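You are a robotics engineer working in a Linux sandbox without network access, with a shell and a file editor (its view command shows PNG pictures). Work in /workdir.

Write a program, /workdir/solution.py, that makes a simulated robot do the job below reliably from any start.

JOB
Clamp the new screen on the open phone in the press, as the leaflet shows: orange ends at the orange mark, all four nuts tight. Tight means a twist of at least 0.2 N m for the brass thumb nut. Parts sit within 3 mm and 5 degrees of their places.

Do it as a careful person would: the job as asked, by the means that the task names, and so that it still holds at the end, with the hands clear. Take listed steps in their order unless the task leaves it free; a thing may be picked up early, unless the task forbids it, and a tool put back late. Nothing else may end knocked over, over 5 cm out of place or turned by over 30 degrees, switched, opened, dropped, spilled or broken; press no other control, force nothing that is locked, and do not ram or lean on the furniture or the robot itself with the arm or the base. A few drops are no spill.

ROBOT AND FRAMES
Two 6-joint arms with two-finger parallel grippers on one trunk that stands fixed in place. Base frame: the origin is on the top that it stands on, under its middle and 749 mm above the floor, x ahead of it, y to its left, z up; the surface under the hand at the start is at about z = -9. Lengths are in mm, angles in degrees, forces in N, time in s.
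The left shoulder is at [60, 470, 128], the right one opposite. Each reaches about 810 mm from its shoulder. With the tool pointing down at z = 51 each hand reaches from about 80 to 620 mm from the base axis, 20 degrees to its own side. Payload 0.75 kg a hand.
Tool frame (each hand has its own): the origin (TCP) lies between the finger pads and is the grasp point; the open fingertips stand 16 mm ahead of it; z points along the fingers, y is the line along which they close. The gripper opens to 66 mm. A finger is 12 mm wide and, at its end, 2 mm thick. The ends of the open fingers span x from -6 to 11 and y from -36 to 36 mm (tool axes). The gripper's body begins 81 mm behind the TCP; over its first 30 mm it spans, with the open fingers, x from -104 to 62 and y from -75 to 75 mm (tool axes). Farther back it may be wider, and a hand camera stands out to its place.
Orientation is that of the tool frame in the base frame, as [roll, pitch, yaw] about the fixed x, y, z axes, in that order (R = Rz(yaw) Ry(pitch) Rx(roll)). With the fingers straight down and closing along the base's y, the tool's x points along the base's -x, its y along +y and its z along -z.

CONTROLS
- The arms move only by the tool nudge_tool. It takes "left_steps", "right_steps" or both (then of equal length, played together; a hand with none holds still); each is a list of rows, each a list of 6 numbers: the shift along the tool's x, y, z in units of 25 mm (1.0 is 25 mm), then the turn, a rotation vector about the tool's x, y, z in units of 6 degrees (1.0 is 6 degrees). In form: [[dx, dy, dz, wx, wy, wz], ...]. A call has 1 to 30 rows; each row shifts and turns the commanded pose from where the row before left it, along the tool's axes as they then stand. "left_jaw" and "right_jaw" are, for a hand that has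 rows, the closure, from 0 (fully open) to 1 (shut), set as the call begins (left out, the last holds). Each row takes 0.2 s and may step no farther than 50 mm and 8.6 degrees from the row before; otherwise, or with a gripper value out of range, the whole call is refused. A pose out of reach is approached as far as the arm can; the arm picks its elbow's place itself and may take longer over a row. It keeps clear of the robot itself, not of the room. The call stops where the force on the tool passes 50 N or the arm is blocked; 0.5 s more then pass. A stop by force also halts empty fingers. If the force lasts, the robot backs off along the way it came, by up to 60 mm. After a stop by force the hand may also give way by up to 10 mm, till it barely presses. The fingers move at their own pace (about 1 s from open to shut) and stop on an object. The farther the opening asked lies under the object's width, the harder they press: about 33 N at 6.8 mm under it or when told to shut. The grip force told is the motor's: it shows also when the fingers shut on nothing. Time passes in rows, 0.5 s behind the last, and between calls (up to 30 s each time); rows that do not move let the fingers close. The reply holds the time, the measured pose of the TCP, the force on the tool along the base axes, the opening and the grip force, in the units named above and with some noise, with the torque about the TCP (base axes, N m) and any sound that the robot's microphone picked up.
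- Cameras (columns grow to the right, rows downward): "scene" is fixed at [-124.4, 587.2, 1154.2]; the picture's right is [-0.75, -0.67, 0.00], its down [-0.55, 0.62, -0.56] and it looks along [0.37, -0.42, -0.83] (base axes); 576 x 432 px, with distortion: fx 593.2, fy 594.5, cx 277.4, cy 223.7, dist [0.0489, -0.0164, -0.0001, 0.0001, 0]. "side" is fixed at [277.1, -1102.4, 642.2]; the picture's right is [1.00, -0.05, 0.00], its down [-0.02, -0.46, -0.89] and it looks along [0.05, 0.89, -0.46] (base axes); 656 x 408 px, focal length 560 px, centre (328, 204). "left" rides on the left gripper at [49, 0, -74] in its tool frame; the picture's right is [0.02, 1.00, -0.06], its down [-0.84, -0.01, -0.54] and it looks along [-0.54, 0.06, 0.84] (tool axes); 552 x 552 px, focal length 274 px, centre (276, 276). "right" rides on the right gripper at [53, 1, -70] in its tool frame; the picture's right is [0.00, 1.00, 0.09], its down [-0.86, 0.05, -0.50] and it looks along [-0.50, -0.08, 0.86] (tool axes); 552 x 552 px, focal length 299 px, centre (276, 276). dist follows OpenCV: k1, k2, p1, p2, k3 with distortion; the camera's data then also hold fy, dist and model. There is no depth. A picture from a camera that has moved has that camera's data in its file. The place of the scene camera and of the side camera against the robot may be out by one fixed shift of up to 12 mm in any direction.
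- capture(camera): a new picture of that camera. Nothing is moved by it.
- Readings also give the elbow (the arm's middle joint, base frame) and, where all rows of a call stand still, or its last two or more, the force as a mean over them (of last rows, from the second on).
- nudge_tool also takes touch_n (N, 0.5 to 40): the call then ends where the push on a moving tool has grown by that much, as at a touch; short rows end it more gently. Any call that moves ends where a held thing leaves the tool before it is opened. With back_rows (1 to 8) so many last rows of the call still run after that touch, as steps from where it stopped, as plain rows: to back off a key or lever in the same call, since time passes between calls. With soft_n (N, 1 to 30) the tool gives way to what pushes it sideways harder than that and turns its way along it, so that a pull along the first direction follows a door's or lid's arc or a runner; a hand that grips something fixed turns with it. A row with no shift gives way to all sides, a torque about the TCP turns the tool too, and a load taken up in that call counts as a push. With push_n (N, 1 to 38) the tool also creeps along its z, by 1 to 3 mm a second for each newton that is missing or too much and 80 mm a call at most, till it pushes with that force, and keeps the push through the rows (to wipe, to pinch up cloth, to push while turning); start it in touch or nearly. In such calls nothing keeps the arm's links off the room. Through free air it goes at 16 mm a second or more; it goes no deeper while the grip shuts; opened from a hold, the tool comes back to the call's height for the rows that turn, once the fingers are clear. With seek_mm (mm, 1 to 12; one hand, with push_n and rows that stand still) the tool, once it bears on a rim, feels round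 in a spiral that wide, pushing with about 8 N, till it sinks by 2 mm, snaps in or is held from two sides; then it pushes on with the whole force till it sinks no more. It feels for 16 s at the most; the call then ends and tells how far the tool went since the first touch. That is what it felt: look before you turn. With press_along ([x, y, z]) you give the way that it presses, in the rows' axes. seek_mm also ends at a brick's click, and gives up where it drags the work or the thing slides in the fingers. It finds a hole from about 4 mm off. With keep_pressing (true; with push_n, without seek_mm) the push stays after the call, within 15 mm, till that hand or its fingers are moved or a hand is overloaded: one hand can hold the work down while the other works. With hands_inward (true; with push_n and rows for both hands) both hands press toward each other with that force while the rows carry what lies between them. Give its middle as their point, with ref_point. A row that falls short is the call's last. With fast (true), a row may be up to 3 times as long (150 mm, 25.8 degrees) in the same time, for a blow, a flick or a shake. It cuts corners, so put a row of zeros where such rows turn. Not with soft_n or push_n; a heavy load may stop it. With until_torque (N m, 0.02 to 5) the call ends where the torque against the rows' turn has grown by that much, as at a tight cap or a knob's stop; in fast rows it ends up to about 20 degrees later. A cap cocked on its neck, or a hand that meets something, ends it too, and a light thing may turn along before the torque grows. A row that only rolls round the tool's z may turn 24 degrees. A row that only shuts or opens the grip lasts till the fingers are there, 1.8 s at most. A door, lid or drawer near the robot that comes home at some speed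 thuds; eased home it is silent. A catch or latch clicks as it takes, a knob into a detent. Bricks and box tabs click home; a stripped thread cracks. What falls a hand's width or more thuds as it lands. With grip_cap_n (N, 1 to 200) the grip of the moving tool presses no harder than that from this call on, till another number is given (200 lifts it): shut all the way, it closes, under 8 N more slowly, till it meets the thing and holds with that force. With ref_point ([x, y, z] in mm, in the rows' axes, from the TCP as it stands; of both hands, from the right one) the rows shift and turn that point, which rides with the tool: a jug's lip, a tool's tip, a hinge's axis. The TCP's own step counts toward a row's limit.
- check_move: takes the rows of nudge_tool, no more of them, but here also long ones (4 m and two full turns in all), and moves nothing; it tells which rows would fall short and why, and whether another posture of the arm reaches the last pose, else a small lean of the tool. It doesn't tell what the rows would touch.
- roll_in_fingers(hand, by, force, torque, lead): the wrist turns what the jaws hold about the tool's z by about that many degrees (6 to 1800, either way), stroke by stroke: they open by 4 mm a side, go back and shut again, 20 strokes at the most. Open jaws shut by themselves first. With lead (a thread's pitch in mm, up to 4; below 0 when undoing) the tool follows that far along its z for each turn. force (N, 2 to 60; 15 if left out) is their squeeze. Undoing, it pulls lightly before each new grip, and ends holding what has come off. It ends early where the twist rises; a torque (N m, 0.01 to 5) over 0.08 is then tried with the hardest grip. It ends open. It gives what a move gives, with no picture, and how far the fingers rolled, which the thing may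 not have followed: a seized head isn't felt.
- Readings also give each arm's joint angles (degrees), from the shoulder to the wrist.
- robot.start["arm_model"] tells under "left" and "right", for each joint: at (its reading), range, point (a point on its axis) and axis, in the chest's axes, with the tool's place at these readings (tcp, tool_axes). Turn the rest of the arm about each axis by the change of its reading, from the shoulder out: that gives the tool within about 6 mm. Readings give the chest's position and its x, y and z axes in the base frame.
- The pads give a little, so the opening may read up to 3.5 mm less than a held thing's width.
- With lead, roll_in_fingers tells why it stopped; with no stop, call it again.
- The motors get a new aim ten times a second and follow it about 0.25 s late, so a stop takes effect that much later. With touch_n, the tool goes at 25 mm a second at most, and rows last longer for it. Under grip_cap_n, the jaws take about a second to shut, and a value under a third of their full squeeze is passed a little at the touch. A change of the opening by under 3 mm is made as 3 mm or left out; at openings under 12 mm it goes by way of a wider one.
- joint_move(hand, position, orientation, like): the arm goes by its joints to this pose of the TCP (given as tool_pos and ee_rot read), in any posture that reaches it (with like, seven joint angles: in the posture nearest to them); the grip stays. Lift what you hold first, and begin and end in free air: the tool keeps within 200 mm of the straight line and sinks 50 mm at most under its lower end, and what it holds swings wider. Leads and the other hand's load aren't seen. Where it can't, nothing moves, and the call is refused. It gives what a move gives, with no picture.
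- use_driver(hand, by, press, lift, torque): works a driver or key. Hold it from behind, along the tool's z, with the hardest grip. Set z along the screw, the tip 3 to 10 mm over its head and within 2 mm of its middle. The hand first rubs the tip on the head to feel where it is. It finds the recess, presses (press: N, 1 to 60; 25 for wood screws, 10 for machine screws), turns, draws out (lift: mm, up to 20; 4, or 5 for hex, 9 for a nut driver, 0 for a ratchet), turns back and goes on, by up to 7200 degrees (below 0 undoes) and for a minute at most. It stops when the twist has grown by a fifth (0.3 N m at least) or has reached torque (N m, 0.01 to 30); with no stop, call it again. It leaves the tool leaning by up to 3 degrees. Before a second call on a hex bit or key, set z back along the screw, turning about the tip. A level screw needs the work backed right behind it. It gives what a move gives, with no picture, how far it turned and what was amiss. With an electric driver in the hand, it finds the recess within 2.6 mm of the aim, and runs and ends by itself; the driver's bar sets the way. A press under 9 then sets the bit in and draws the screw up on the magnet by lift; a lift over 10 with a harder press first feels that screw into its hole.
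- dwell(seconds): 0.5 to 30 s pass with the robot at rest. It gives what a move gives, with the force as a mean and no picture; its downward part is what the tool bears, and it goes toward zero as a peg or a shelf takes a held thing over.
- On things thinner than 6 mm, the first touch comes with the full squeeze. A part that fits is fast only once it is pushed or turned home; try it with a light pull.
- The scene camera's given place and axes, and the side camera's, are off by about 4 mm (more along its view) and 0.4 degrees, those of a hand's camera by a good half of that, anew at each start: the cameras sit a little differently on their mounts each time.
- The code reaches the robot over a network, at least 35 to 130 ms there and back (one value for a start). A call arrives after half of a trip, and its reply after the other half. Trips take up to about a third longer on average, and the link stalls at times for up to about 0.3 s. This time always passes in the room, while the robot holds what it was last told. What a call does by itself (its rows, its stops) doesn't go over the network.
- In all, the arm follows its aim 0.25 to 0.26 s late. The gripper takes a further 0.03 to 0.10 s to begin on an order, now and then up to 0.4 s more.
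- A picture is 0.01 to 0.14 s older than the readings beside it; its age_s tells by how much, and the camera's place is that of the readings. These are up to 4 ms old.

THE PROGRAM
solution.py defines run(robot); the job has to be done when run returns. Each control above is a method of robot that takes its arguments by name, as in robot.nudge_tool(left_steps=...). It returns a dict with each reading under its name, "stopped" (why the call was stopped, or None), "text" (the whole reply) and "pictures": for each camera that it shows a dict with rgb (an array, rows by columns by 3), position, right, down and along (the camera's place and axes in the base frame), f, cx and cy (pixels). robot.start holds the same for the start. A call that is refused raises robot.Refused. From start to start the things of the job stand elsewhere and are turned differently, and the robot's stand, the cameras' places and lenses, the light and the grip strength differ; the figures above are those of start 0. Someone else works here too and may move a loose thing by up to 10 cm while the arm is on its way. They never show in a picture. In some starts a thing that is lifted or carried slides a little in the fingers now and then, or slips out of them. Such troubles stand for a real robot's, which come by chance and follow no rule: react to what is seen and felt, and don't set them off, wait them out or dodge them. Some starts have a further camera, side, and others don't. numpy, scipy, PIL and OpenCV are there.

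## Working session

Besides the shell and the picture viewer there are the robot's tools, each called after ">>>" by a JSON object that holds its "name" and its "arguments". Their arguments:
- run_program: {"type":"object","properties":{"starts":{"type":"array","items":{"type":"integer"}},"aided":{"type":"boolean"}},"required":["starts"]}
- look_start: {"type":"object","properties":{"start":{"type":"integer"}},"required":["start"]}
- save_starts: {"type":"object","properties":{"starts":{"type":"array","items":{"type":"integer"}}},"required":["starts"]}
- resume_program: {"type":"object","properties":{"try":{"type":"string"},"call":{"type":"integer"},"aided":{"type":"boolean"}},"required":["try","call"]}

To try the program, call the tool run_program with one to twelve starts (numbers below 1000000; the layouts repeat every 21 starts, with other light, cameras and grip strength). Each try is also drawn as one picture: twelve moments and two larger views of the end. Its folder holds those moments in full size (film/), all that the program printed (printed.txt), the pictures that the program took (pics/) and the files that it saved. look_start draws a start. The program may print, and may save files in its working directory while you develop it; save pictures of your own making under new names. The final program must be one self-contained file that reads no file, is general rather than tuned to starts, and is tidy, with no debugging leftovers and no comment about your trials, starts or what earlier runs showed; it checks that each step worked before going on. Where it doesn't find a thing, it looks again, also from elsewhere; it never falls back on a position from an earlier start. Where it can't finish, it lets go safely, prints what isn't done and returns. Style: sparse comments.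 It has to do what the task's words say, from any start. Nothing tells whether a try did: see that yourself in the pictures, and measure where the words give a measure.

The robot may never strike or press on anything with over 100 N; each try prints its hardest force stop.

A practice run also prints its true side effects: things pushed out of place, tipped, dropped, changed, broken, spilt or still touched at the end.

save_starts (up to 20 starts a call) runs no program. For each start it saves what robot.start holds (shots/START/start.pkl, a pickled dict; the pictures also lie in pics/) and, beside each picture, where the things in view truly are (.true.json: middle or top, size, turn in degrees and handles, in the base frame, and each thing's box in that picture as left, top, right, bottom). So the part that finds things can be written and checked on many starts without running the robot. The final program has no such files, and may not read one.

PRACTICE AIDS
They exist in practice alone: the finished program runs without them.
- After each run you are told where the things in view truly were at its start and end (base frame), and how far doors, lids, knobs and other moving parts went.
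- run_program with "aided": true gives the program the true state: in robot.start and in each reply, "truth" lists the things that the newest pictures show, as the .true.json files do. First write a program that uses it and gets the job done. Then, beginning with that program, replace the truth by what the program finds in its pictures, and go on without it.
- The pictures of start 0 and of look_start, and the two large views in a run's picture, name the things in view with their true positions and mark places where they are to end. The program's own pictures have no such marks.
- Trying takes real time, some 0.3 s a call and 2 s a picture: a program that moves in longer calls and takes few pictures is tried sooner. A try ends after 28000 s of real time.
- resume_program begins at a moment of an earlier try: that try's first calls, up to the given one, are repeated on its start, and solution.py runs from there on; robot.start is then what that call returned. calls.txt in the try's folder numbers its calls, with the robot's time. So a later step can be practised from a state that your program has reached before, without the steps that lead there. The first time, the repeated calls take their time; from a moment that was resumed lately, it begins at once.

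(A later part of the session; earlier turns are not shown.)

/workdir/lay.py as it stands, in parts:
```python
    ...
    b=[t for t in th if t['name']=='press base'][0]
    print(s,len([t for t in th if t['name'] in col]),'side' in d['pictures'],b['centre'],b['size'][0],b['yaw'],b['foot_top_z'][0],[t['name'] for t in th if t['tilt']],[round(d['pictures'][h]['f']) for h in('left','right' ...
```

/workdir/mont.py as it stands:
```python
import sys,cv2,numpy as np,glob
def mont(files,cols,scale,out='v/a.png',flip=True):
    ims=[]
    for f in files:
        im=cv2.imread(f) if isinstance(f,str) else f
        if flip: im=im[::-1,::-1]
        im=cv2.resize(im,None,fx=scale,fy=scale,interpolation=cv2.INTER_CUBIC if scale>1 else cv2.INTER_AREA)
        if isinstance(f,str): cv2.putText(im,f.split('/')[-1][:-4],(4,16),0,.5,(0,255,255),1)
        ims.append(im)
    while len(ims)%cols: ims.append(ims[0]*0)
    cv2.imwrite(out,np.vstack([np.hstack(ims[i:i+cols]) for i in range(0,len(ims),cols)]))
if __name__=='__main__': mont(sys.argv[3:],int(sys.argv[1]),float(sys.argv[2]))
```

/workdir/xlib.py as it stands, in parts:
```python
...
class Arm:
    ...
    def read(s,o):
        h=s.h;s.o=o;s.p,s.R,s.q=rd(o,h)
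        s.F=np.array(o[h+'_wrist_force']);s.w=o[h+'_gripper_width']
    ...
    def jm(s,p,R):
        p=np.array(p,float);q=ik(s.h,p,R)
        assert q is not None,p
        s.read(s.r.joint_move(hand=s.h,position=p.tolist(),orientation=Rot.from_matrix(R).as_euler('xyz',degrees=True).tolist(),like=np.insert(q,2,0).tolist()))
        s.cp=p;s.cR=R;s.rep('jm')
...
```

View /workdir/v/a.png

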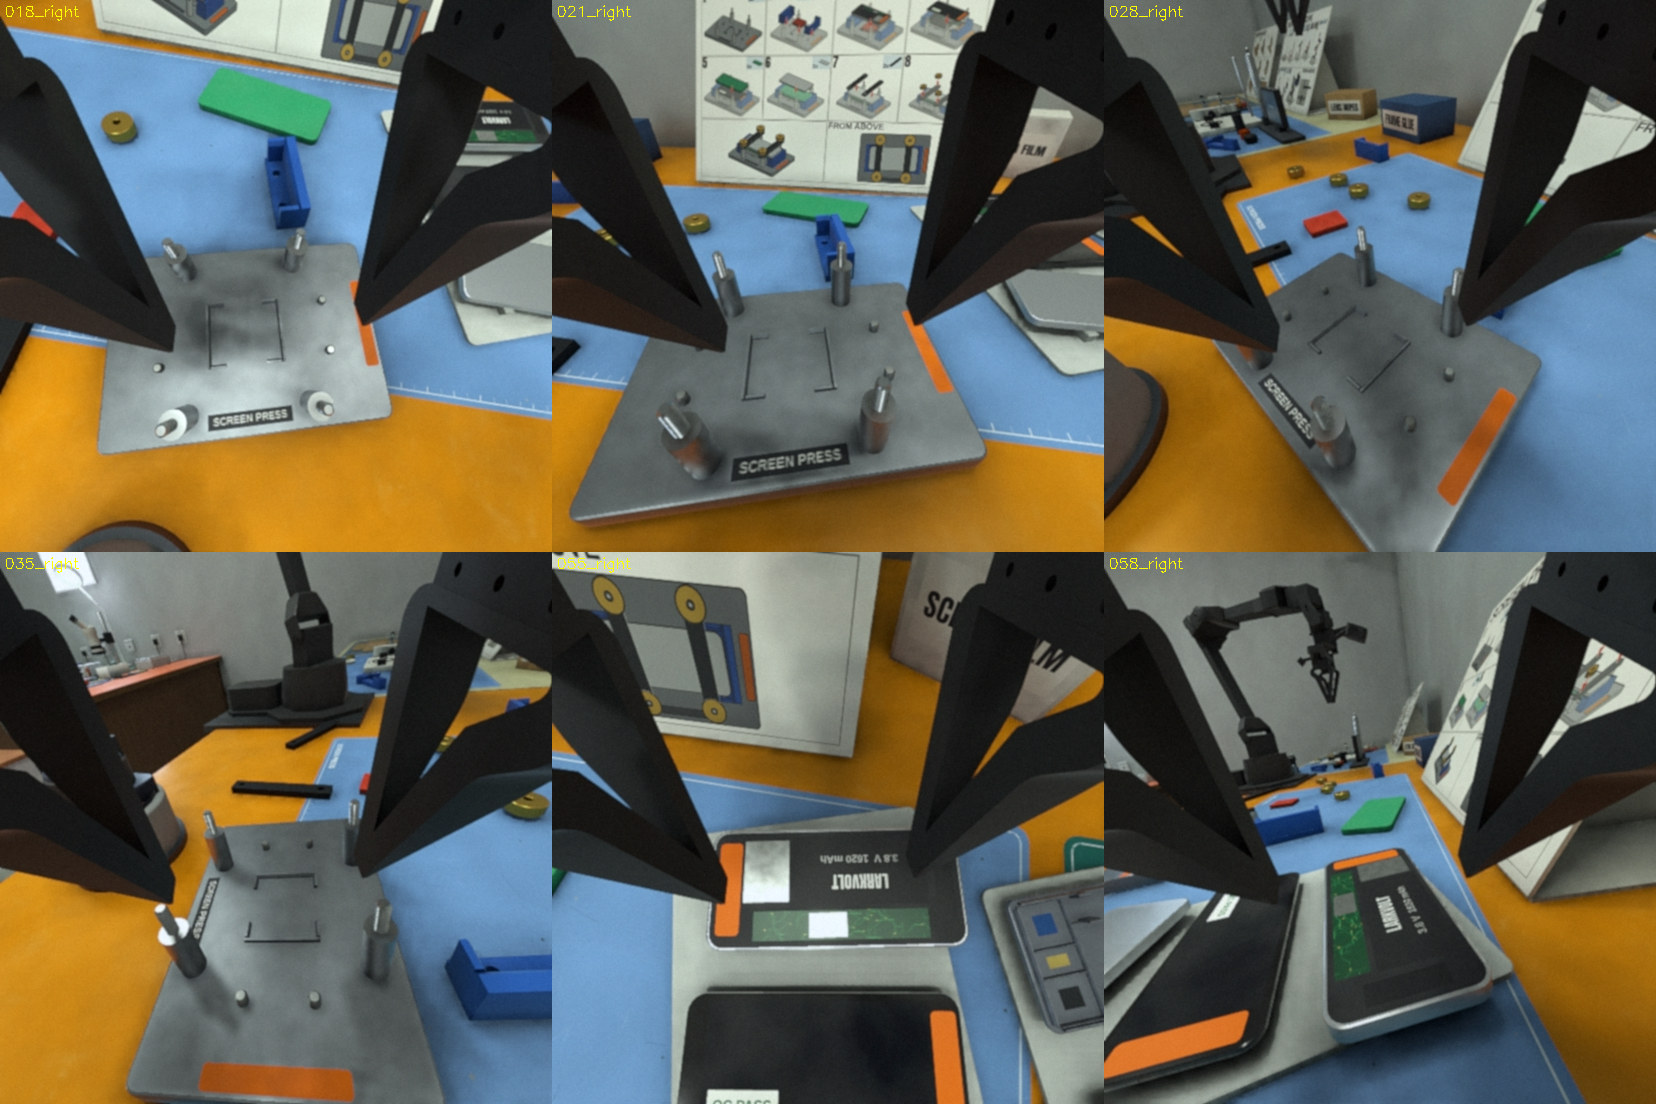

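View /workdir/v/b.png

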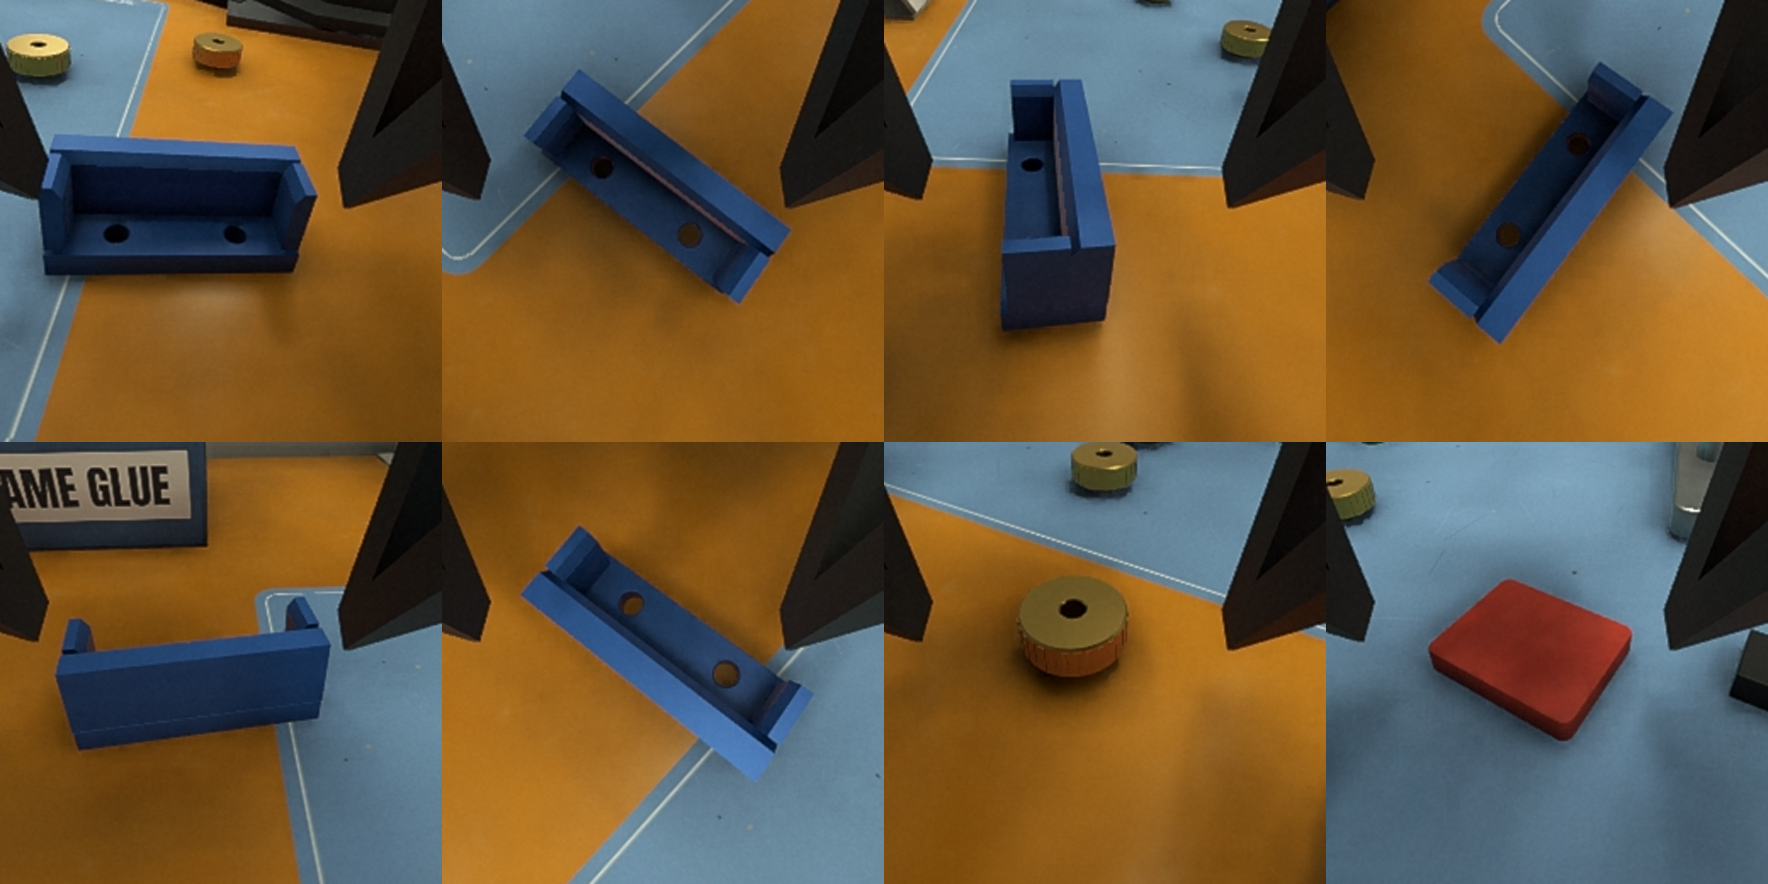

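```bash
cd /workdir; mkdir -p src; cat > src/a_geom.py <<'E'
"""Clamp a new screen on an open phone in the screen press."""
import itertools

import cv2
import numpy as np
from scipy.spatial import ConvexHull
from scipy.spatial.transform import Rotation

X, Y, Z = np.eye(3)
DEG = np.pi / 180
norm = np.linalg.norm


# ---------------------------------------------------------------- poses (mm, degrees)

def rot(vec):
    return cv2.Rodrigues(np.asarray(vec, float) * DEG)[0]


def rotvec(R):
    return Rotation.from_matrix(R[:3, :3]).as_rotvec(degrees=True)


def pose(p=(0, 0, 0), R=None, yaw=0.0):
    T = np.eye(4)
    T[:3, :3] = rot(Z * yaw) if R is None else R
    T[:3, 3] = p
    return T


def inv(T):
    return pose(-T[:3, :3].T @ T[:3, 3], T[:3, :3].T)


def apply(T, pts):
    return np.asarray(pts, float) @ T[:3, :3].T + T[:3, 3]


def twist(d):
    return pose(d[:3], rot(d[3:6]))


def untwist(T):
    return np.r_[T[:3, 3], rotvec(T)]


def raised(T, dz):
    return pose(Z * dz) @ T


def yaw_of(T):
    return np.degrees(np.arctan2(T[1, 0] - T[0, 1], T[0, 0] + T[1, 1]))


def tilt_of(T):
    return np.degrees(np.arccos(np.clip(T[2, 2], -1, 1)))


def wrap(angle, period=360.0):
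    return (angle + period / 2) % period - period / 2


def unit(v):
    return v / np.maximum(norm(v, axis=-1, keepdims=True), 1e-9)


E
cat > src/b_shape.py <<'E'
# ---------------------------------------------------------------- shapes of the parts

def outline(length, width, radius=0.0, at=(0, 0)):
    """Counter-clockwise corner points of a rounded rectangle."""
    pts = []
    for k, (sx, sy) in enumerate([(1, 1), (-1, 1), (-1, -1), (1, -1)]):
        for a in np.linspace(90 * k, 90 * k + 90, 4 if radius else 1) * DEG:
            pts.append([sx * (length / 2 - radius) + radius * np.cos(a),
                        sy * (width / 2 - radius) + radius * np.sin(a)])
    return np.array(pts) + at


def circle(radius, at=(0, 0), n=16):
    a = np.arange(n) * 2 * np.pi / n
    return np.c_[np.cos(a), np.sin(a)] * radius / np.cos(np.pi / n) + at


def level(pts, z):
    return np.c_[pts, np.full(len(pts), float(z))]


class Shape:
    """Edge samples of a part, and convex solids that tell which of them are hidden."""

    def __init__(self, spacing):
        self.spacing = spacing
        self.rows = np.zeros((0, 13))
        self.rounds, self.solids, self.planes = [], [], []

    def line(self, a, b, n1, n2, weight=1.0):
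        a, b = np.array(a, float), np.array(b, float)
        n = max(1, int(norm(b - a) / self.spacing + 0.37))
        pts = a + np.outer((np.arange(n) + 0.5) / n, b - a)
        rest = np.tile(np.r_[unit(b - a), n1, n2, weight], (n, 1))
        self.rows = np.vstack([self.rows, np.c_[pts, rest]])

    def loop(self, pts, z, face=Z, walled=False, weight=1.0):
        pts = level(pts, z)
        for a, b in zip(pts, np.roll(pts, -1, 0)):
            self.line(a, b, face, np.cross(unit(b - a), Z) if walled else face, weight)

    def solid(self, pts):
        self.solids.append(np.array(pts, float))
        self.planes.append(np.unique(ConvexHull(pts).equations.round(4), axis=0))

    def prism(self, pts, z0, z1, top=1.0, foot=0.5, upright=0.0):
        self.solid(np.vstack([level(pts, z0), level(pts, z1)]))
        if top:
            self.loop(pts, z1, Z, True, top)
        if foot:
            self.loop(pts, z0, -Z, True, foot)
        if upright:
            normals = np.cross(unit(level(np.roll(pts, -1, 0) - pts, 0)), Z)
            for p, n1, n2 in zip(pts, normals, np.roll(normals, 1, 0)):
                self.line([*p, z0], [*p, z1], n1, n2, upright)

    def cylinder(self, at, radius, z0, z1, top=1.0, foot=0.5, side=1.0, n=16):
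        self.prism(circle(radius, at, n), z0, z1, top, foot)
        count = max(1, int((z1 - z0) / 2.5 + 0.37))
        for z in z0 + (np.arange(count) + 0.5) / count * (z1 - z0):
            self.rounds.append([*at, z, radius, side])

    def samples(self, eye):
        """All edge points, their tangents and weights; those facing away weigh nothing."""
        pts, tangent, n1, n2, weight = np.split(self.rows, [3, 6, 9, 12], axis=1)
        sight = unit(eye - pts)
        facing = np.maximum((n1 * sight).sum(1), (n2 * sight).sum(1))
        weight = weight[:, 0] * (facing > 0.1)
        if self.rounds:
            axis, radius, side = np.split(np.array(self.rounds), [3, 4], axis=1)
            flat = (eye - axis) * [1, 1, 0]
            c = np.minimum(radius / (norm(flat, axis=1, keepdims=True) + 1e-6), 1)
            mid = axis + unit(flat) * radius * c
            off = np.cross(Z, unit(flat)) * radius * np.sqrt(1 - c * c)
            side = side[:, 0] * (c[:, 0] < 0.8) * np.minimum(1, 1.5 * norm(unit(eye - axis)[:, :2], axis=1))
            pts = np.vstack([pts, mid + off, mid - off])
            tangent = np.vstack([tangent, np.tile(Z, (2 * len(mid), 1))])
            weight = np.r_[weight, side, side]
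        return pts, tangent, weight

    def hides(self, eye, pts, grow=-0.25):
        hidden = np.zeros(len(pts), bool)
        for planes in self.planes:
            start = pts @ planes[:, :3].T + planes[:, 3] - grow
            slope = (eye - pts) @ planes[:, :3].T
            slope[np.abs(slope) < 1e-9] = 1e-9
            t = -start / slope
            enter = np.where(slope < 0, t, 0).max(1).clip(0)
            leave = np.where(slope > 0, t, 1).min(1).clip(None, 1)
            hidden |= enter < leave
        return hidden


E
cat > src/d_view.py <<'E'
# ---------------------------------------------------------------- fitting shapes to pictures

def sample(image, uv):
    uv = np.ascontiguousarray(uv, np.float32)
    return cv2.remap(image, uv, None, cv2.INTER_LINEAR, borderMode=cv2.BORDER_CONSTANT)


class Fit:
    def __init__(self, T, score=0.0, count=0, info=None, scale=1.0):
        self.T, self.score, self.count, self.scale = T, score, count, scale
        self.info = np.zeros((6, 6)) if info is None else info


class View:
    """One picture. T is the camera's pose; `free` masks out what the hand covers."""

    def __init__(self, picture):
        self.rgb = np.ascontiguousarray(picture["rgb"], np.uint8)
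        self.f = np.array([picture["f"], picture.get("fy", picture["f"])], float)
        self.c = np.array([picture["cx"], picture["cy"]], float) - 0.5
        self.k = np.array(picture.get("dist", [0, 0]), float)[:2]
        u, _, vt = np.linalg.svd(np.array([picture[k] for k in ("right", "down", "along")]).T)
        self.T = pose(picture["position"], u @ vt)
        self.free = np.zeros(self.rgb.shape[:2], np.float32)
        self.free[3:-3, 3:-3] = 1
        soft = cv2.GaussianBlur(np.log(self.rgb.astype(np.float32) + 30), (0, 0), 0.8)
        self.gx = cv2.Scharr(soft, cv2.CV_32F, 1, 0, scale=1 / 32)
        self.gy = cv2.Scharr(soft, cv2.CV_32F, 0, 1, scale=1 / 32)
        self.grain = max(0.018, 3.5 * float(np.median(norm(self.gx[::4, ::4], axis=2))))

    def pixels(self, cam_pts):
        xy = cam_pts[..., :2] / np.maximum(cam_pts[..., 2:], 1.0)
        r2 = np.minimum((xy * xy).sum(-1, keepdims=True), 1.5)
        return xy * (1 + self.k[0] * r2 + self.k[1] * r2 * r2) * self.f + self.c

    def project(self, pts):
        return self.pixels(apply(inv(self.T), pts))

    def sees(self, pts):
        return sample(self.free, self.project(pts)[None])[0] > 0.9

    def strength(self, uv, normal):
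        """Edge strength across the normal, and its worth between 0 and 1."""
        gx, gy = sample(self.gx, uv), sample(self.gy, uv)
        nx, ny = normal[..., :1], normal[..., 1:]
        across = ((gx * nx + gy * ny) ** 2).sum(-1)
        along = ((gx * ny - gy * nx) ** 2).sum(-1)
        return np.sqrt(across), across / (across + 4 * along + self.grain ** 2) * sample(self.free, uv)

    def edges(self, shape, T, scale, others=()):
        """Visible edge points (part frame, scaled), their pixels, normals and weights."""
        eye = apply(inv(T), self.T[:3, 3]) / scale
        pts, tangent, weight = shape.samples(eye)
        keep = (weight > 0) & self.sees(apply(T, pts * scale))
        keep[keep] = ~shape.hides(eye, pts[keep])
        for other, at in others:
            local = apply(inv(at) @ T, pts[keep] * scale) / scale
            keep[keep] = ~other.hides(apply(inv(at), self.T[:3, 3]) / scale, local)
        self.kept = np.flatnonzero(keep)
        pts, tangent, weight = pts[keep] * scale, tangent[keep], weight[keep]
        M = inv(self.T) @ T
        uv = self.pixels(apply(M, pts))
        along = unit(self.pixels(apply(M, pts + 0.1 * tangent)) - uv)
        return pts, uv, along[:, ::-1] * [1, -1], weight

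    def peaks(self, uv, normal, reach):
        steps = np.arange(-reach - 1, reach + 1.1, 1.0)
        size, worth = self.strength(uv[:, None] + normal[:, None] * steps[:, None], normal[:, None])
        a, b, c = size[:, :-2], size[:, 1:-1], size[:, 2:]
        top = (b >= a) & (b > c)
        offset = steps[1:-1] + np.where(top, 0.5 * (a - c) / np.minimum(a - 2 * b + c, -1e-9), 0)
        rival = cv2.dilate(b, np.ones((1, 9), np.uint8)) + 1e-9
        return offset, worth[:, 1:-1] * top * np.sqrt(b / rival)

    def fit(self, shape, T, scale, sigma, blur=4.0, others=(), prior=None, pivot=None, stretch=0.0):
        """Pull the shape onto the picture's edges.

        sigma is how far the pose may be from `prior`, along and about the axes of `pivot`.
        """
        prior = T if prior is None else prior
        pivot = prior if pivot is None else pivot
        into = inv(pivot) @ prior
        cam = inv(self.T) @ pivot
        d = np.r_[untwist(inv(pivot) @ T @ inv(into)), 0.0]
        stiff = np.diag(1 / np.r_[sigma, max(stretch, 1e-5)] ** 2)
        while True:
            pts, uv, normal, weight = self.edges(shape, pivot @ twist(d) @ into, scale * (1 + d[6]), others)
            if len(pts) < 8:
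                return Fit(T, scale=scale)
            pts = pts / (1 + d[6])
            offset, worth = self.peaks(uv, normal, np.ceil(2.5 * blur))
            for _ in range(4):
                D = twist(d)
                arm = apply(into, pts * (1 + d[6])) @ D[:3, :3].T
                q = apply(cam, arm + D[:3, 3])
                gap = offset - ((self.pixels(q) - uv) * normal).sum(1)[:, None]
                like = worth * np.exp(-0.5 * (gap / blur) ** 2)
                total = like.sum(1) + 1e-9
                residual = (like * gap).sum(1) / total
                g = normal * self.f / q[:, 2:]
                g = np.c_[g, -(g * q[:, :2]).sum(1) / q[:, 2]] @ cam[:3, :3]
                J = np.c_[g, np.cross(arm, g) * DEG, (g * (pts @ (D @ into)[:3, :3].T)).sum(1)]
                w = weight * total / (total + 0.25) / (2.0 * blur) ** 2
                info = J.T @ (J * w[:, None])
                d += np.linalg.solve(info + stiff, J.T @ (w * residual) - stiff @ d)
            if blur <= 0.9:
                break
            blur = max(0.9, blur * 0.6)
        self.match = (self.kept, self.pixels(q) + normal * residual[:, None], normal, w)
        score = (weight * like.max(1)).sum() / weight.sum()
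        return Fit(pivot @ twist(d) @ into, score, weight.sum(), info[:6, :6], scale * (1 + d[6]))

    def search(self, shape, T, scale, shift, turns=(0,), step=1.5, others=(), count=3):
        """Slide and turn the shape in its own plane; the poses whose edges match best."""
        grid = np.arange(-shift, shift + 0.01, step)
        grid = level(np.stack(np.meshgrid(grid, grid), -1).reshape(-1, 2), 0)
        found = []
        for turn in turns:
            at = T @ pose(yaw=turn)
            pts, _, normal, weight = self.edges(shape, at, scale, others)
            if len(pts) < 8:
                continue
            some = np.linspace(0, len(pts) - 1, min(len(pts), 120)).astype(int)
            uv = self.pixels(apply(inv(self.T) @ at, pts[some] + grid[:, None]))
            worth = self.strength(uv, normal[None, some].astype(np.float32))[1]
            score = worth @ weight[some] / weight[some].sum()
            found += [(score[i], at @ pose(grid[i])) for i in np.argsort(-score)[:4 * count]]
        best = []
        for _, at in sorted(found, key=lambda item: -item[0]):
            if all(norm(untwist(inv(other) @ at) * [1, 1, 1, 0, 0, 0.3]) > 2 * step for other in best):
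                best.append(at)
            if len(best) == count:
                break
        return best


E
cat > dev.py <<'E'
import glob,pickle,sys,time,os
for f in sorted(glob.glob('/workdir/src/*.py')): exec(compile(open(f).read(),f,'exec'))
from mont import mont
np.set_printoptions(precision=2, suppress=True, linewidth=170)
def overlay(v,items,k=2,crop=None):
    im=cv2.resize(v.rgb[...,::-1],None,fx=k,fy=k,interpolation=cv2.INTER_CUBIC)
    for shape,T,s,*o in items:
        _,uv,n,w=v.edges(shape,T,s,*o)
        for p in uv: cv2.circle(im,tuple(np.round(((p+.5)*k-.5)*16).astype(int)),14,(0,255,0) if shape is items[0][0] else (255,0,255),-1,cv2.LINE_AA,4)
    if crop is not None:
        c=np.clip(np.array(crop[0]).astype(int)-crop[1],0,552-2*crop[1])*k;im=im[c[1]:c[1]+2*crop[1]*k,c[0]:c[0]+2*crop[1]*k]
    return im
def rect(v,T,s,z,L,W,k):
    g=np.stack(np.meshgrid((np.arange(L*k)+.5)/k-L/2,W/2-(np.arange(W*k)+.5)/k),-1)
    p=np.concatenate([g,np.full(g.shape[:2]+(1,),z)],-1)*s
    im=sample(v.rgb[...,::-1].copy(),v.project(apply(T,p)))
    return im
def ticks(im,L,W,k):
    im=im.copy()
    for x in range(-100,101,10):
        u=int((x+L/2)*k);cv2.line(im,(u,0),(u,8),(0,255,255));cv2.putText(im,str(x),(u-10,20),0,.35,(0,255,255))
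        w=int((W/2-x)*k);cv2.line(im,(0,w),(8,w),(0,255,255));cv2.putText(im,str(x),(10,w+4),0,.35,(0,255,255))
        for y in range(-100,101,10): cv2.circle(im,(u,int((W/2-y)*k)),1,(0,255,255),-1)
    return im
def tpose(t): return pose([*t['centre'][:2],t['foot_top_z'][0]],yaw=t['yaw'])
E
cat > m1.py <<'E'
from dev import *
LOG=[l for l in pickle.load(open('runs/005_start12/log.pkl','rb')) if l['kind']=='pic']
s=1.063
B=Shape(4);B.prism(outline(179.4,123.4,6),0,9.7,foot=.2);B.loop(outline(10,50,1,(81,0)),10)
for x in(-34,34):
  for y in(-48,48): B.cylinder((x,y),6.5,10,42,top=.3,foot=0,side=.3)
T0=pose([178,-32,-8],yaw=-72)
ims=[];res=[];acc=[]
for l in LOG[:14]+LOG[20:23]:
    v=View(l['pic'])
    dark=cv2.dilate(cv2.erode((cv2.GaussianBlur(v.rgb,(0,0),1.5).max(2)<55).astype(np.uint8),np.ones((7,7),np.uint8)),np.ones((15,15),np.uint8));v.free*=1-dark
    t=time.time()
    c=v.search(B,T0,s,24,range(-8,9,2),2,count=8)
    f=max((v.fit(B,T,s,[20,20,15,5,5,5],8,prior=T0) for T in c),key=lambda f:f.score)
    print(round(f.score,2),round(f.count),untwist(inv(T0)@f.T),round(time.time()-t,2))
    res.append(f.T);ims.append(overlay(v,[(B,f.T,s)],1))
    r=rect(v,f.T,s,10,190,134,6).astype(float)
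    v2=View(l['pic']);v2.rgb=np.repeat((v.free*255).astype(np.uint8)[...,None],3,2);m=rect(v2,f.T,s,10,190,134,6)>250
    r[~m]=np.nan;acc.append(r)
pickle.dump(res,open('m1.pkl','wb'))
cv2.imwrite('v/b.png',ticks(np.nan_to_num(np.nanmedian(acc,0)).astype(np.uint8),190,134,6))
E
python3 m1.py
```

```text
0.5 178 [-11.42   3.84   6.03   1.88  -0.67   0.8 ] 0.22
0.42 160 [-8.98  2.9   1.39  2.02  2.02  0.13] 0.19
0.48 187 [-7.63  3.87  4.95  0.88  0.08  0.66] 0.2
0.47 184 [-16.6    0.66   6.95   2.06   0.37   1.1 ] 0.2
0.55 175 [-8.09  4.2   3.36  2.86 -0.14  0.62] 0.2
0.5 202 [-12.11  -3.18  11.29   1.43   1.93   2.49] 0.2
0.58 179 [-9.2   5.8   4.06  2.36  0.67  0.64] 0.19
0.59 183 [-6.35  0.34 10.79  1.41  0.69  1.69] 0.19
0.55 202 [-11.96   6.36   5.86   2.54   0.67   1.03] 0.21
0.57 148 [-2.24  5.5   3.94  2.8   0.62  0.73] 0.21
0.54 197 [-14.49   5.42   7.6    2.56   0.44   1.45] 0.21
0.45 197 [-3.65  8.08  1.58  3.11  0.52  0.62] 0.21
0.59 187 [-14.58   3.86   7.99   1.89   0.2    1.49] 0.2
0.55 197 [-9.74  7.87  2.23  3.68  0.86 -0.26] 0.21
0.61 164 [ -7.39 -14.56  14.55  -5.13  -0.51  -3.77] 0.19
0.5 185 [ -2.88 -15.26  12.83  -5.62  -0.22  -3.44] 0.2
0.51 195 [ -2.75 -10.77   9.16  -4.79   1.11  -3.62] 0.2
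```

View /workdir/v/b.png

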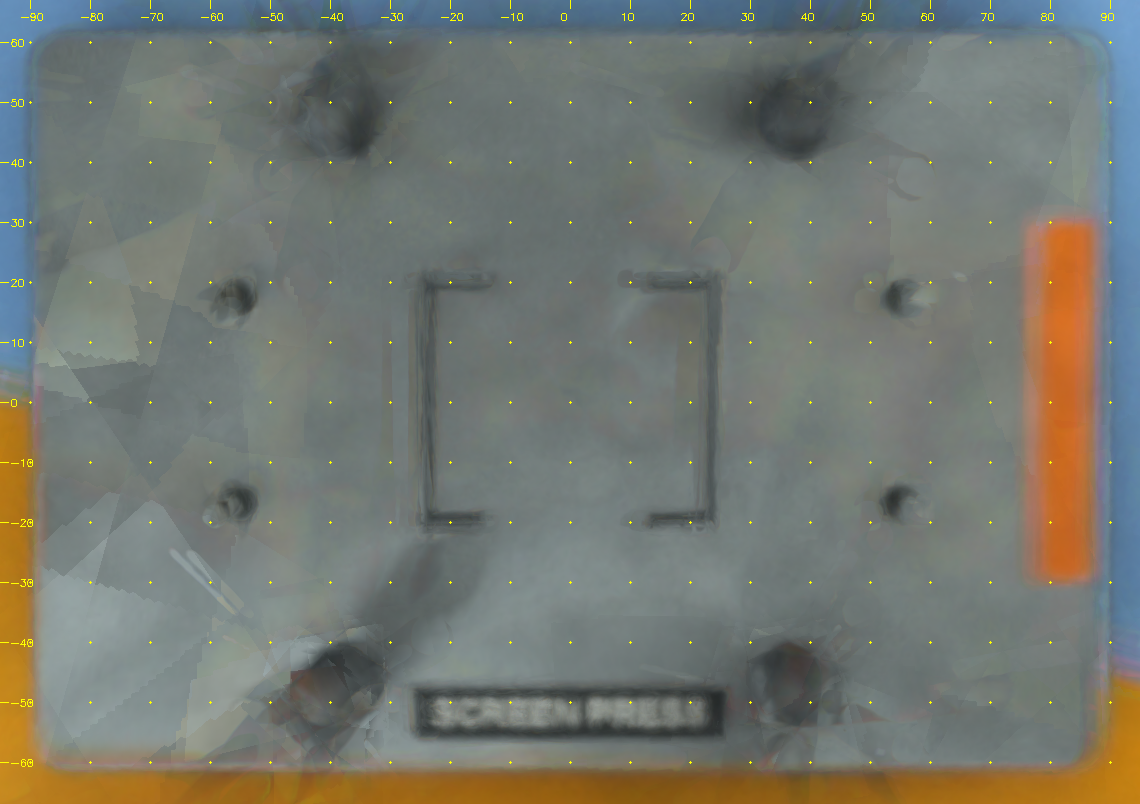

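```bash
cd /workdir; cat > ba.py <<'E'
from dev import *
from scipy.optimize import least_squares
def darkmask(v):
    dark=cv2.dilate(cv2.erode((cv2.GaussianBlur(v.rgb,(0,0),1.5).max(2)<55).astype(np.uint8),np.ones((9,9),np.uint8)),np.ones((17,17),np.uint8));v.free*=1-dark
def bundle(make,P,views,Ts,s,blurs=(3,2,1.5,1.2,1,1),sig=[5,5,5,3,3,3],psig=1.0):
    keys=list(P);x=np.array([P[k] for k in keys],float)
    ss=s if hasattr(s,'__len__') else [s]*len(views)
    for blur in blurs:
        S=make(**dict(zip(keys,x)));Sd=[make(**dict(zip(keys,x+1e-4*e))) for e in np.eye(len(x))]
        H=np.eye(len(x))/psig**2;g=np.zeros(len(x));sc=[]
        for i,v in enumerate(views):
            s=ss[i]
            f=v.fit(S,Ts[i],s,sig,blur);Ts[i]=f.T;sc.append(f.score)
            if f.count==0: continue
            idx,tgt,n,w=v.match;eye=apply(inv(f.T),v.T[:3,3])/s
            r=lambda S,T:((v.project(apply(T,S.samples(eye)[0][idx]*s))-tgt)*n).sum(1)
            r0=r(S,f.T)
            A=np.array([(r(D,f.T)-r0)/1e-4 if len(D.rows)==len(S.rows) and len(D.rounds)==len(S.rounds) else r0*0 for D in Sd]).T;Bm=np.array([(r(S,f.T@twist(1e-3*e))-r0)/1e-3 for e in np.eye(6)]).T
            W=np.sqrt(w)[:,None]*3;A*=W;Bm*=W;r0=r0*W[:,0]
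            Pm=np.linalg.solve(Bm.T@Bm+np.diag(1/np.array(sig)**2),Bm.T)
            H+=A.T@A-A.T@Bm@Pm@A;g+=A.T@r0-A.T@Bm@Pm@r0
        x=x-np.linalg.solve(H,g)
    sd=np.sqrt(np.diag(np.linalg.inv(H)))
    print(np.array(sc));print(', '.join(f'{k}={a:.2f}({b:.2f})' for k,a,b in zip(keys,x,sd)))
    return make(**dict(zip(keys,x)))
E
cat > m2.py <<'E'
from ba import *
LOG=[l for l in pickle.load(open('runs/005_start12/log.pkl','rb')) if l['kind']=='pic']
s=1.063
def make(W,cr,sx,sl,sw,ly,ll,lw,px,py,pr,ph,tr,th,nx,ny,nr,nh,fx,fy,fh,ft,ez,H):
    B=Shape(4);B.prism(outline(179.4,W,cr),H,ez,foot=.3);B.loop(outline(sl,sw,1,(sx,0)),10);B.loop(outline(ll,lw,0,(0,ly)),10)
    for a in(-1,1):
        B.prism(outline(ft,2*(fy+ft),0,(a*(fx+ft/2),0)),10,fh,top=.3,foot=.3)
        for b in(-1,1):
            B.cylinder((a*px,b*py),pr,10,ph,top=.5,foot=.2,side=.4)
            B.cylinder((a*px,b*py),tr,ph,th,top=.3,foot=0,side=.5,n=8)
            B.cylinder((a*nx,b*ny),nr,10,nh,top=.5,foot=.3,side=.5,n=8)
    return B
P=dict(W=123.4,cr=6,sx=82.5,sl=9,sw=60,ly=-52,ll=52,lw=8,px=38,py=47,pr=6,ph=42,tr=2.8,th=63,nx=55,ny=17,nr=2.4,nh=15,fx=23,fy=19,fh=12,ft=2,ez=9.7,H=0)
V=[View(l['pic']) for l in LOG[:14]+LOG[20:23]]
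for v in V: darkmask(v)
Ts=pickle.load(open('m1.pkl','rb'))
B=bundle(make,P,V,Ts,s,(6,4,3,3,2,2,1.5,1.2,1,1))
pickle.dump(Ts,open('m2.pkl','wb'))
mont([overlay(V[i],[(B,Ts[i],s)],2)[:700] for i in(4,5,9,15)],2,.8)
E
python3 m2.py
```

```text
[0.67 0.62 0.68 0.66 0.72 0.66 0.75 0.66 0.72 0.63 0.71 0.64 0.73 0.63 0.75 0.69 0.72]
W=123.67(0.04), cr=4.87(0.11), sx=83.66(0.03), sl=8.26(0.04), sw=58.69(0.08), ly=-52.08(0.03), ll=51.60(0.12), lw=8.75(0.04), px=38.25(0.02), py=47.27(0.02), pr=6.99(0.01), ph=42.29(0.07), tr=2.81(0.02), th=61.72(0.13), nx=55.21(0.04), ny=17.09(0.03), nr=2.13(0.02), nh=16.19(0.09), fx=22.49(0.04), fy=19.30(0.12), fh=11.01(0.10), ft=2.03(0.05), ez=9.87(0.05), H=-2.97(0.24)
```

View /workdir/v/a.png

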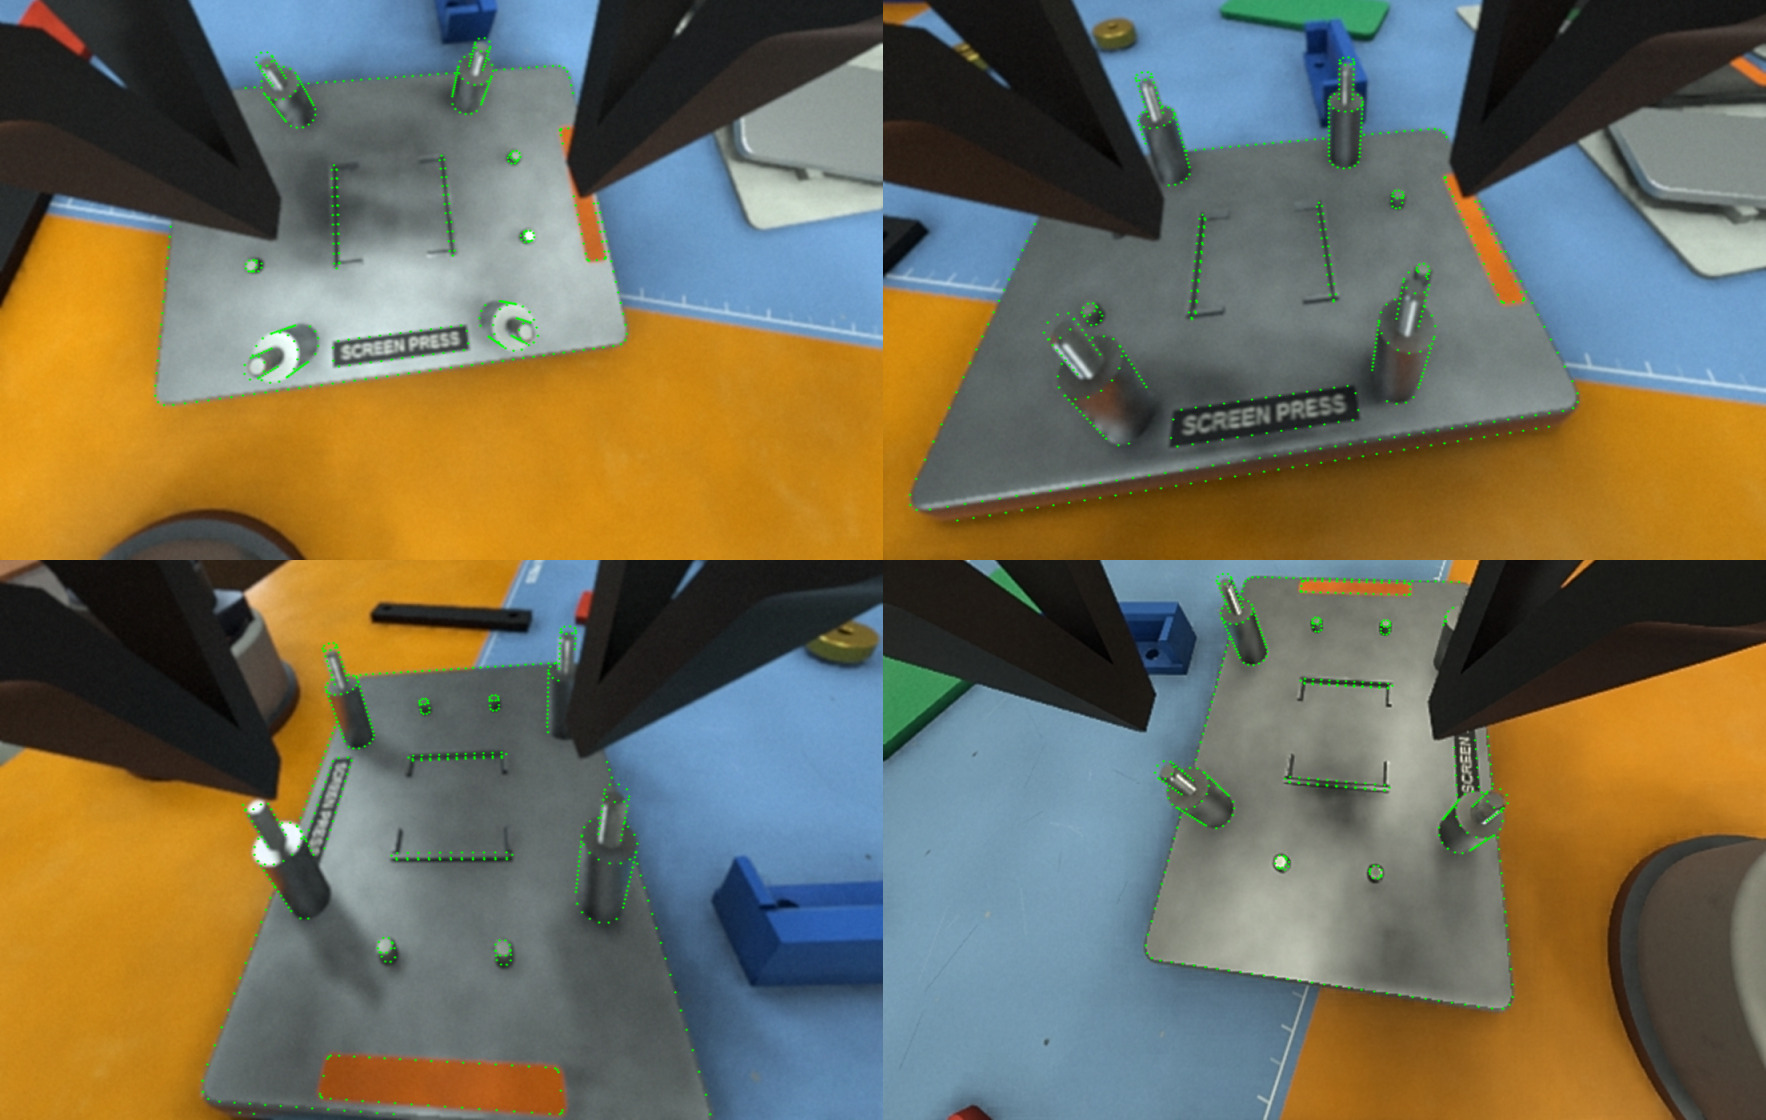

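```bash
cd /workdir; cat > m3.py <<'E'
from ba import *
LOG=[l for l in pickle.load(open('runs/005_start12/log.pkl','rb')) if l['kind']=='pic']
s=1.063
def make(L,W,cr,sx,sl,sw,ly,ll,lw,px,pr,ph,tr,th,nx,ny,nr,nh,fx,fy,fh,ft,ez,H,fl):
    py=47
    B=Shape(4);B.prism(outline(L,W,cr),H,ez,foot=.3);B.loop(outline(sl,sw,1,(sx,0)),12);B.loop(outline(ll,lw,0,(0,ly)),12)
    for a in(-1,1):
        B.prism(outline(ft,2*(fy+ft),0,(a*(fx+ft/2),0)),12,fh,top=.3,foot=.3)
        for b in(-1,1):
            B.prism(outline(fl,ft,0,(a*(fx-fl/2),b*(fy+ft/2))),12,fh,top=.3,foot=.3)
            B.cylinder((a*px,b*py),pr,12,ph,top=.5,foot=.2,side=.4)
            B.cylinder((a*px,b*py),tr,ph,th,top=.3,foot=0,side=.5,n=8)
            B.cylinder((a*nx,b*ny),nr,12,nh,top=.5,foot=.3,side=.5,n=8)
    return B
P=dict(L=178.4,W=123,cr=5,sx=83.2,sl=8.2,sw=58.3,ly=-51.8,ll=51.3,lw=8.7,px=38,pr=7,ph=44,tr=2.8,th=63.2,nx=55,ny=17,nr=2.1,nh=18,fx=22.5,fy=18.7,fh=13.2,ft=2,ez=11.8,H=0,fl=9)
V=[View(l['pic']) for l in LOG]
for v in V[:-5]: darkmask(v)
Ts=[raised(T,-2) for T in pickle.load(open('m2.pkl','rb'))]
B=bundle(make,P,V[:14]+V[20:23],Ts,s,(2,2,1.5,1.2,1,1,1))
pickle.dump(Ts,open('m3.pkl','wb'))
def start(S,vs,T0):
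    out=[]
    for v in vs:
        c=v.search(S,T0,s,24,range(-8,9,2),1.5,count=8)
        f=max((v.fit(S,T,s,[20,20,15,4,4,5],5,prior=T0) for T in c),key=lambda f:f.score);out.append(f.T)
        print(round(f.score,2),untwist(inv(T0)@f.T))
    return out
def nest(x0,x1,h,fl,bw,bt,ch,sw,st,sx,hx,hr,sh,sb):
    N=Shape(2.5);w=35
    N.prism(outline(x1-x0,70,0,((x0+x1)/2,0)),0,fl,top=0,foot=.7,upright=1)
    N.line([x0,-w,fl],[x0,w,fl],Z,-X,.7)
    N.solid([[x,y,z] for y in(-w,w) for x,z in[(x1,fl),(x1,h),(bt,h),(bw,ch),(bw,fl)]])
    N.loop(outline(x1-bt,70,0,((x1+bt)/2,0)),h,Z,True)
    N.line([bw,-sw,ch],[bw,sw,ch],-X,unit(Z-X),.3)
    for a in(-1,1):
        N.solid([[x,a*y,z] for x in(sx,sb) for y,z in[(w,fl),(w,sh),(st,sh),(sw,ch),(sw,fl)]])
        N.loop(outline(sb-sx,w-st,0,((sb+sx)/2,a*(w+st)/2)),sh,Z,True)
        N.line([x1,a*w,fl],[x1,a*w,h],X,a*Y);N.line([sx,a*w,fl],[sx,a*w,sh],-X,a*Y);N.line([sx,a*sw,fl],[sx,a*sw,ch],-X,-a*Y,.5)
        N.loop(circle(hr,(hx,17*a),12),fl,weight=.7)
    return N
P=dict(x0=-12.5,x1=12.5,h=29,fl=8,bw=3,bt=5,ch=25,sw=29.6,st=31.6,sx=-11,hx=-5,hr=3.3,sh=29,sb=3)
vs=V[23:30];ims=[]
for yaw in(-170,10):
  Ts=start(nest(**P),vs,pose([391,354,4],yaw=yaw))
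  if yaw==-170: T1=Ts
Ts=T1
N=bundle(nest,P,vs,Ts,s,(4,3,3,2,2,1.5,1,1,1))
mont([overlay(v,[(N,T,s)],3,(v.project(apply(T,Z*15)),90)) for v,T in zip(vs[:6],Ts)],3,1)
E
python3 m3.py
```

```text
[0.67 0.62 0.69 0.66 0.72 0.65 0.75 0.65 0.73 0.63 0.71 0.64 0.73 0.63 0.75 0.7  0.72]
L=178.36(0.09), W=122.97(0.05), cr=4.85(0.11), sx=83.17(0.04), sl=8.21(0.04), sw=58.36(0.08), ly=-51.78(0.03), ll=51.30(0.12), lw=8.70(0.04), px=38.03(0.02), pr=6.95(0.01), ph=44.10(0.07), tr=2.78(0.02), th=63.17(0.13), nx=54.91(0.04), ny=17.00(0.03), nr=2.11(0.02), nh=18.12(0.09), fx=22.38(0.04), fy=18.38(0.05), fh=13.00(0.09), ft=2.02(0.05), ez=11.87(0.05), H=-0.88(0.24), fl=9.58(0.10)
0.92 [ 3.4   7.39 -4.81  5.62 -1.66 -2.3 ]
0.87 [ 12.02  -2.52 -11.93   0.12  -3.21  -0.94]
0.85 [-5.46  4.84  0.26  4.36  1.53 -0.79]
0.88 [ 8.08  7.18 -8.82  1.93 -3.52 -1.24]
0.89 [  4.51  -3.99 -10.02   0.96  -1.21  -0.6 ]
0.84 [-3.3   7.21 -2.87  5.32 -0.62 -1.23]
0.42 [10.56 -3.1  -5.6  -0.21 -5.51 -1.85]
0.61 [ -5.14 -12.36   5.05  -4.36  -2.5   -4.48]
0.45 [-5.42  0.86 -6.62 -0.65  3.22 -1.05]
0.39 [10.25 -6.8   0.08 -2.57  0.48 -1.12]
0.43 [-7.26 -4.58 -3.57 -0.97 -2.28 -1.33]
0.37 [19.4   9.6  -2.07  2.65  2.49  3.  ]
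0.44 [-14.72  -4.87  -3.41  -0.07  -0.44  -1.36]
0.26 [-25.9   -6.5   -0.26   0.23   0.44  -1.47]
[0.92 0.89 0.89 0.91 0.9  0.89 0.49]
x0=-12.09(0.39), x1=12.06(0.38), h=29.09(0.25), fl=7.72(0.34), bw=2.71(0.38), bt=4.67(0.38), ch=26.76(0.82), sw=29.91(0.15), st=31.71(0.06), sx=-11.05(0.38), hx=-4.19(0.39), hr=3.39(0.07), sh=28.77(0.23), sb=2.80(0.39)
```

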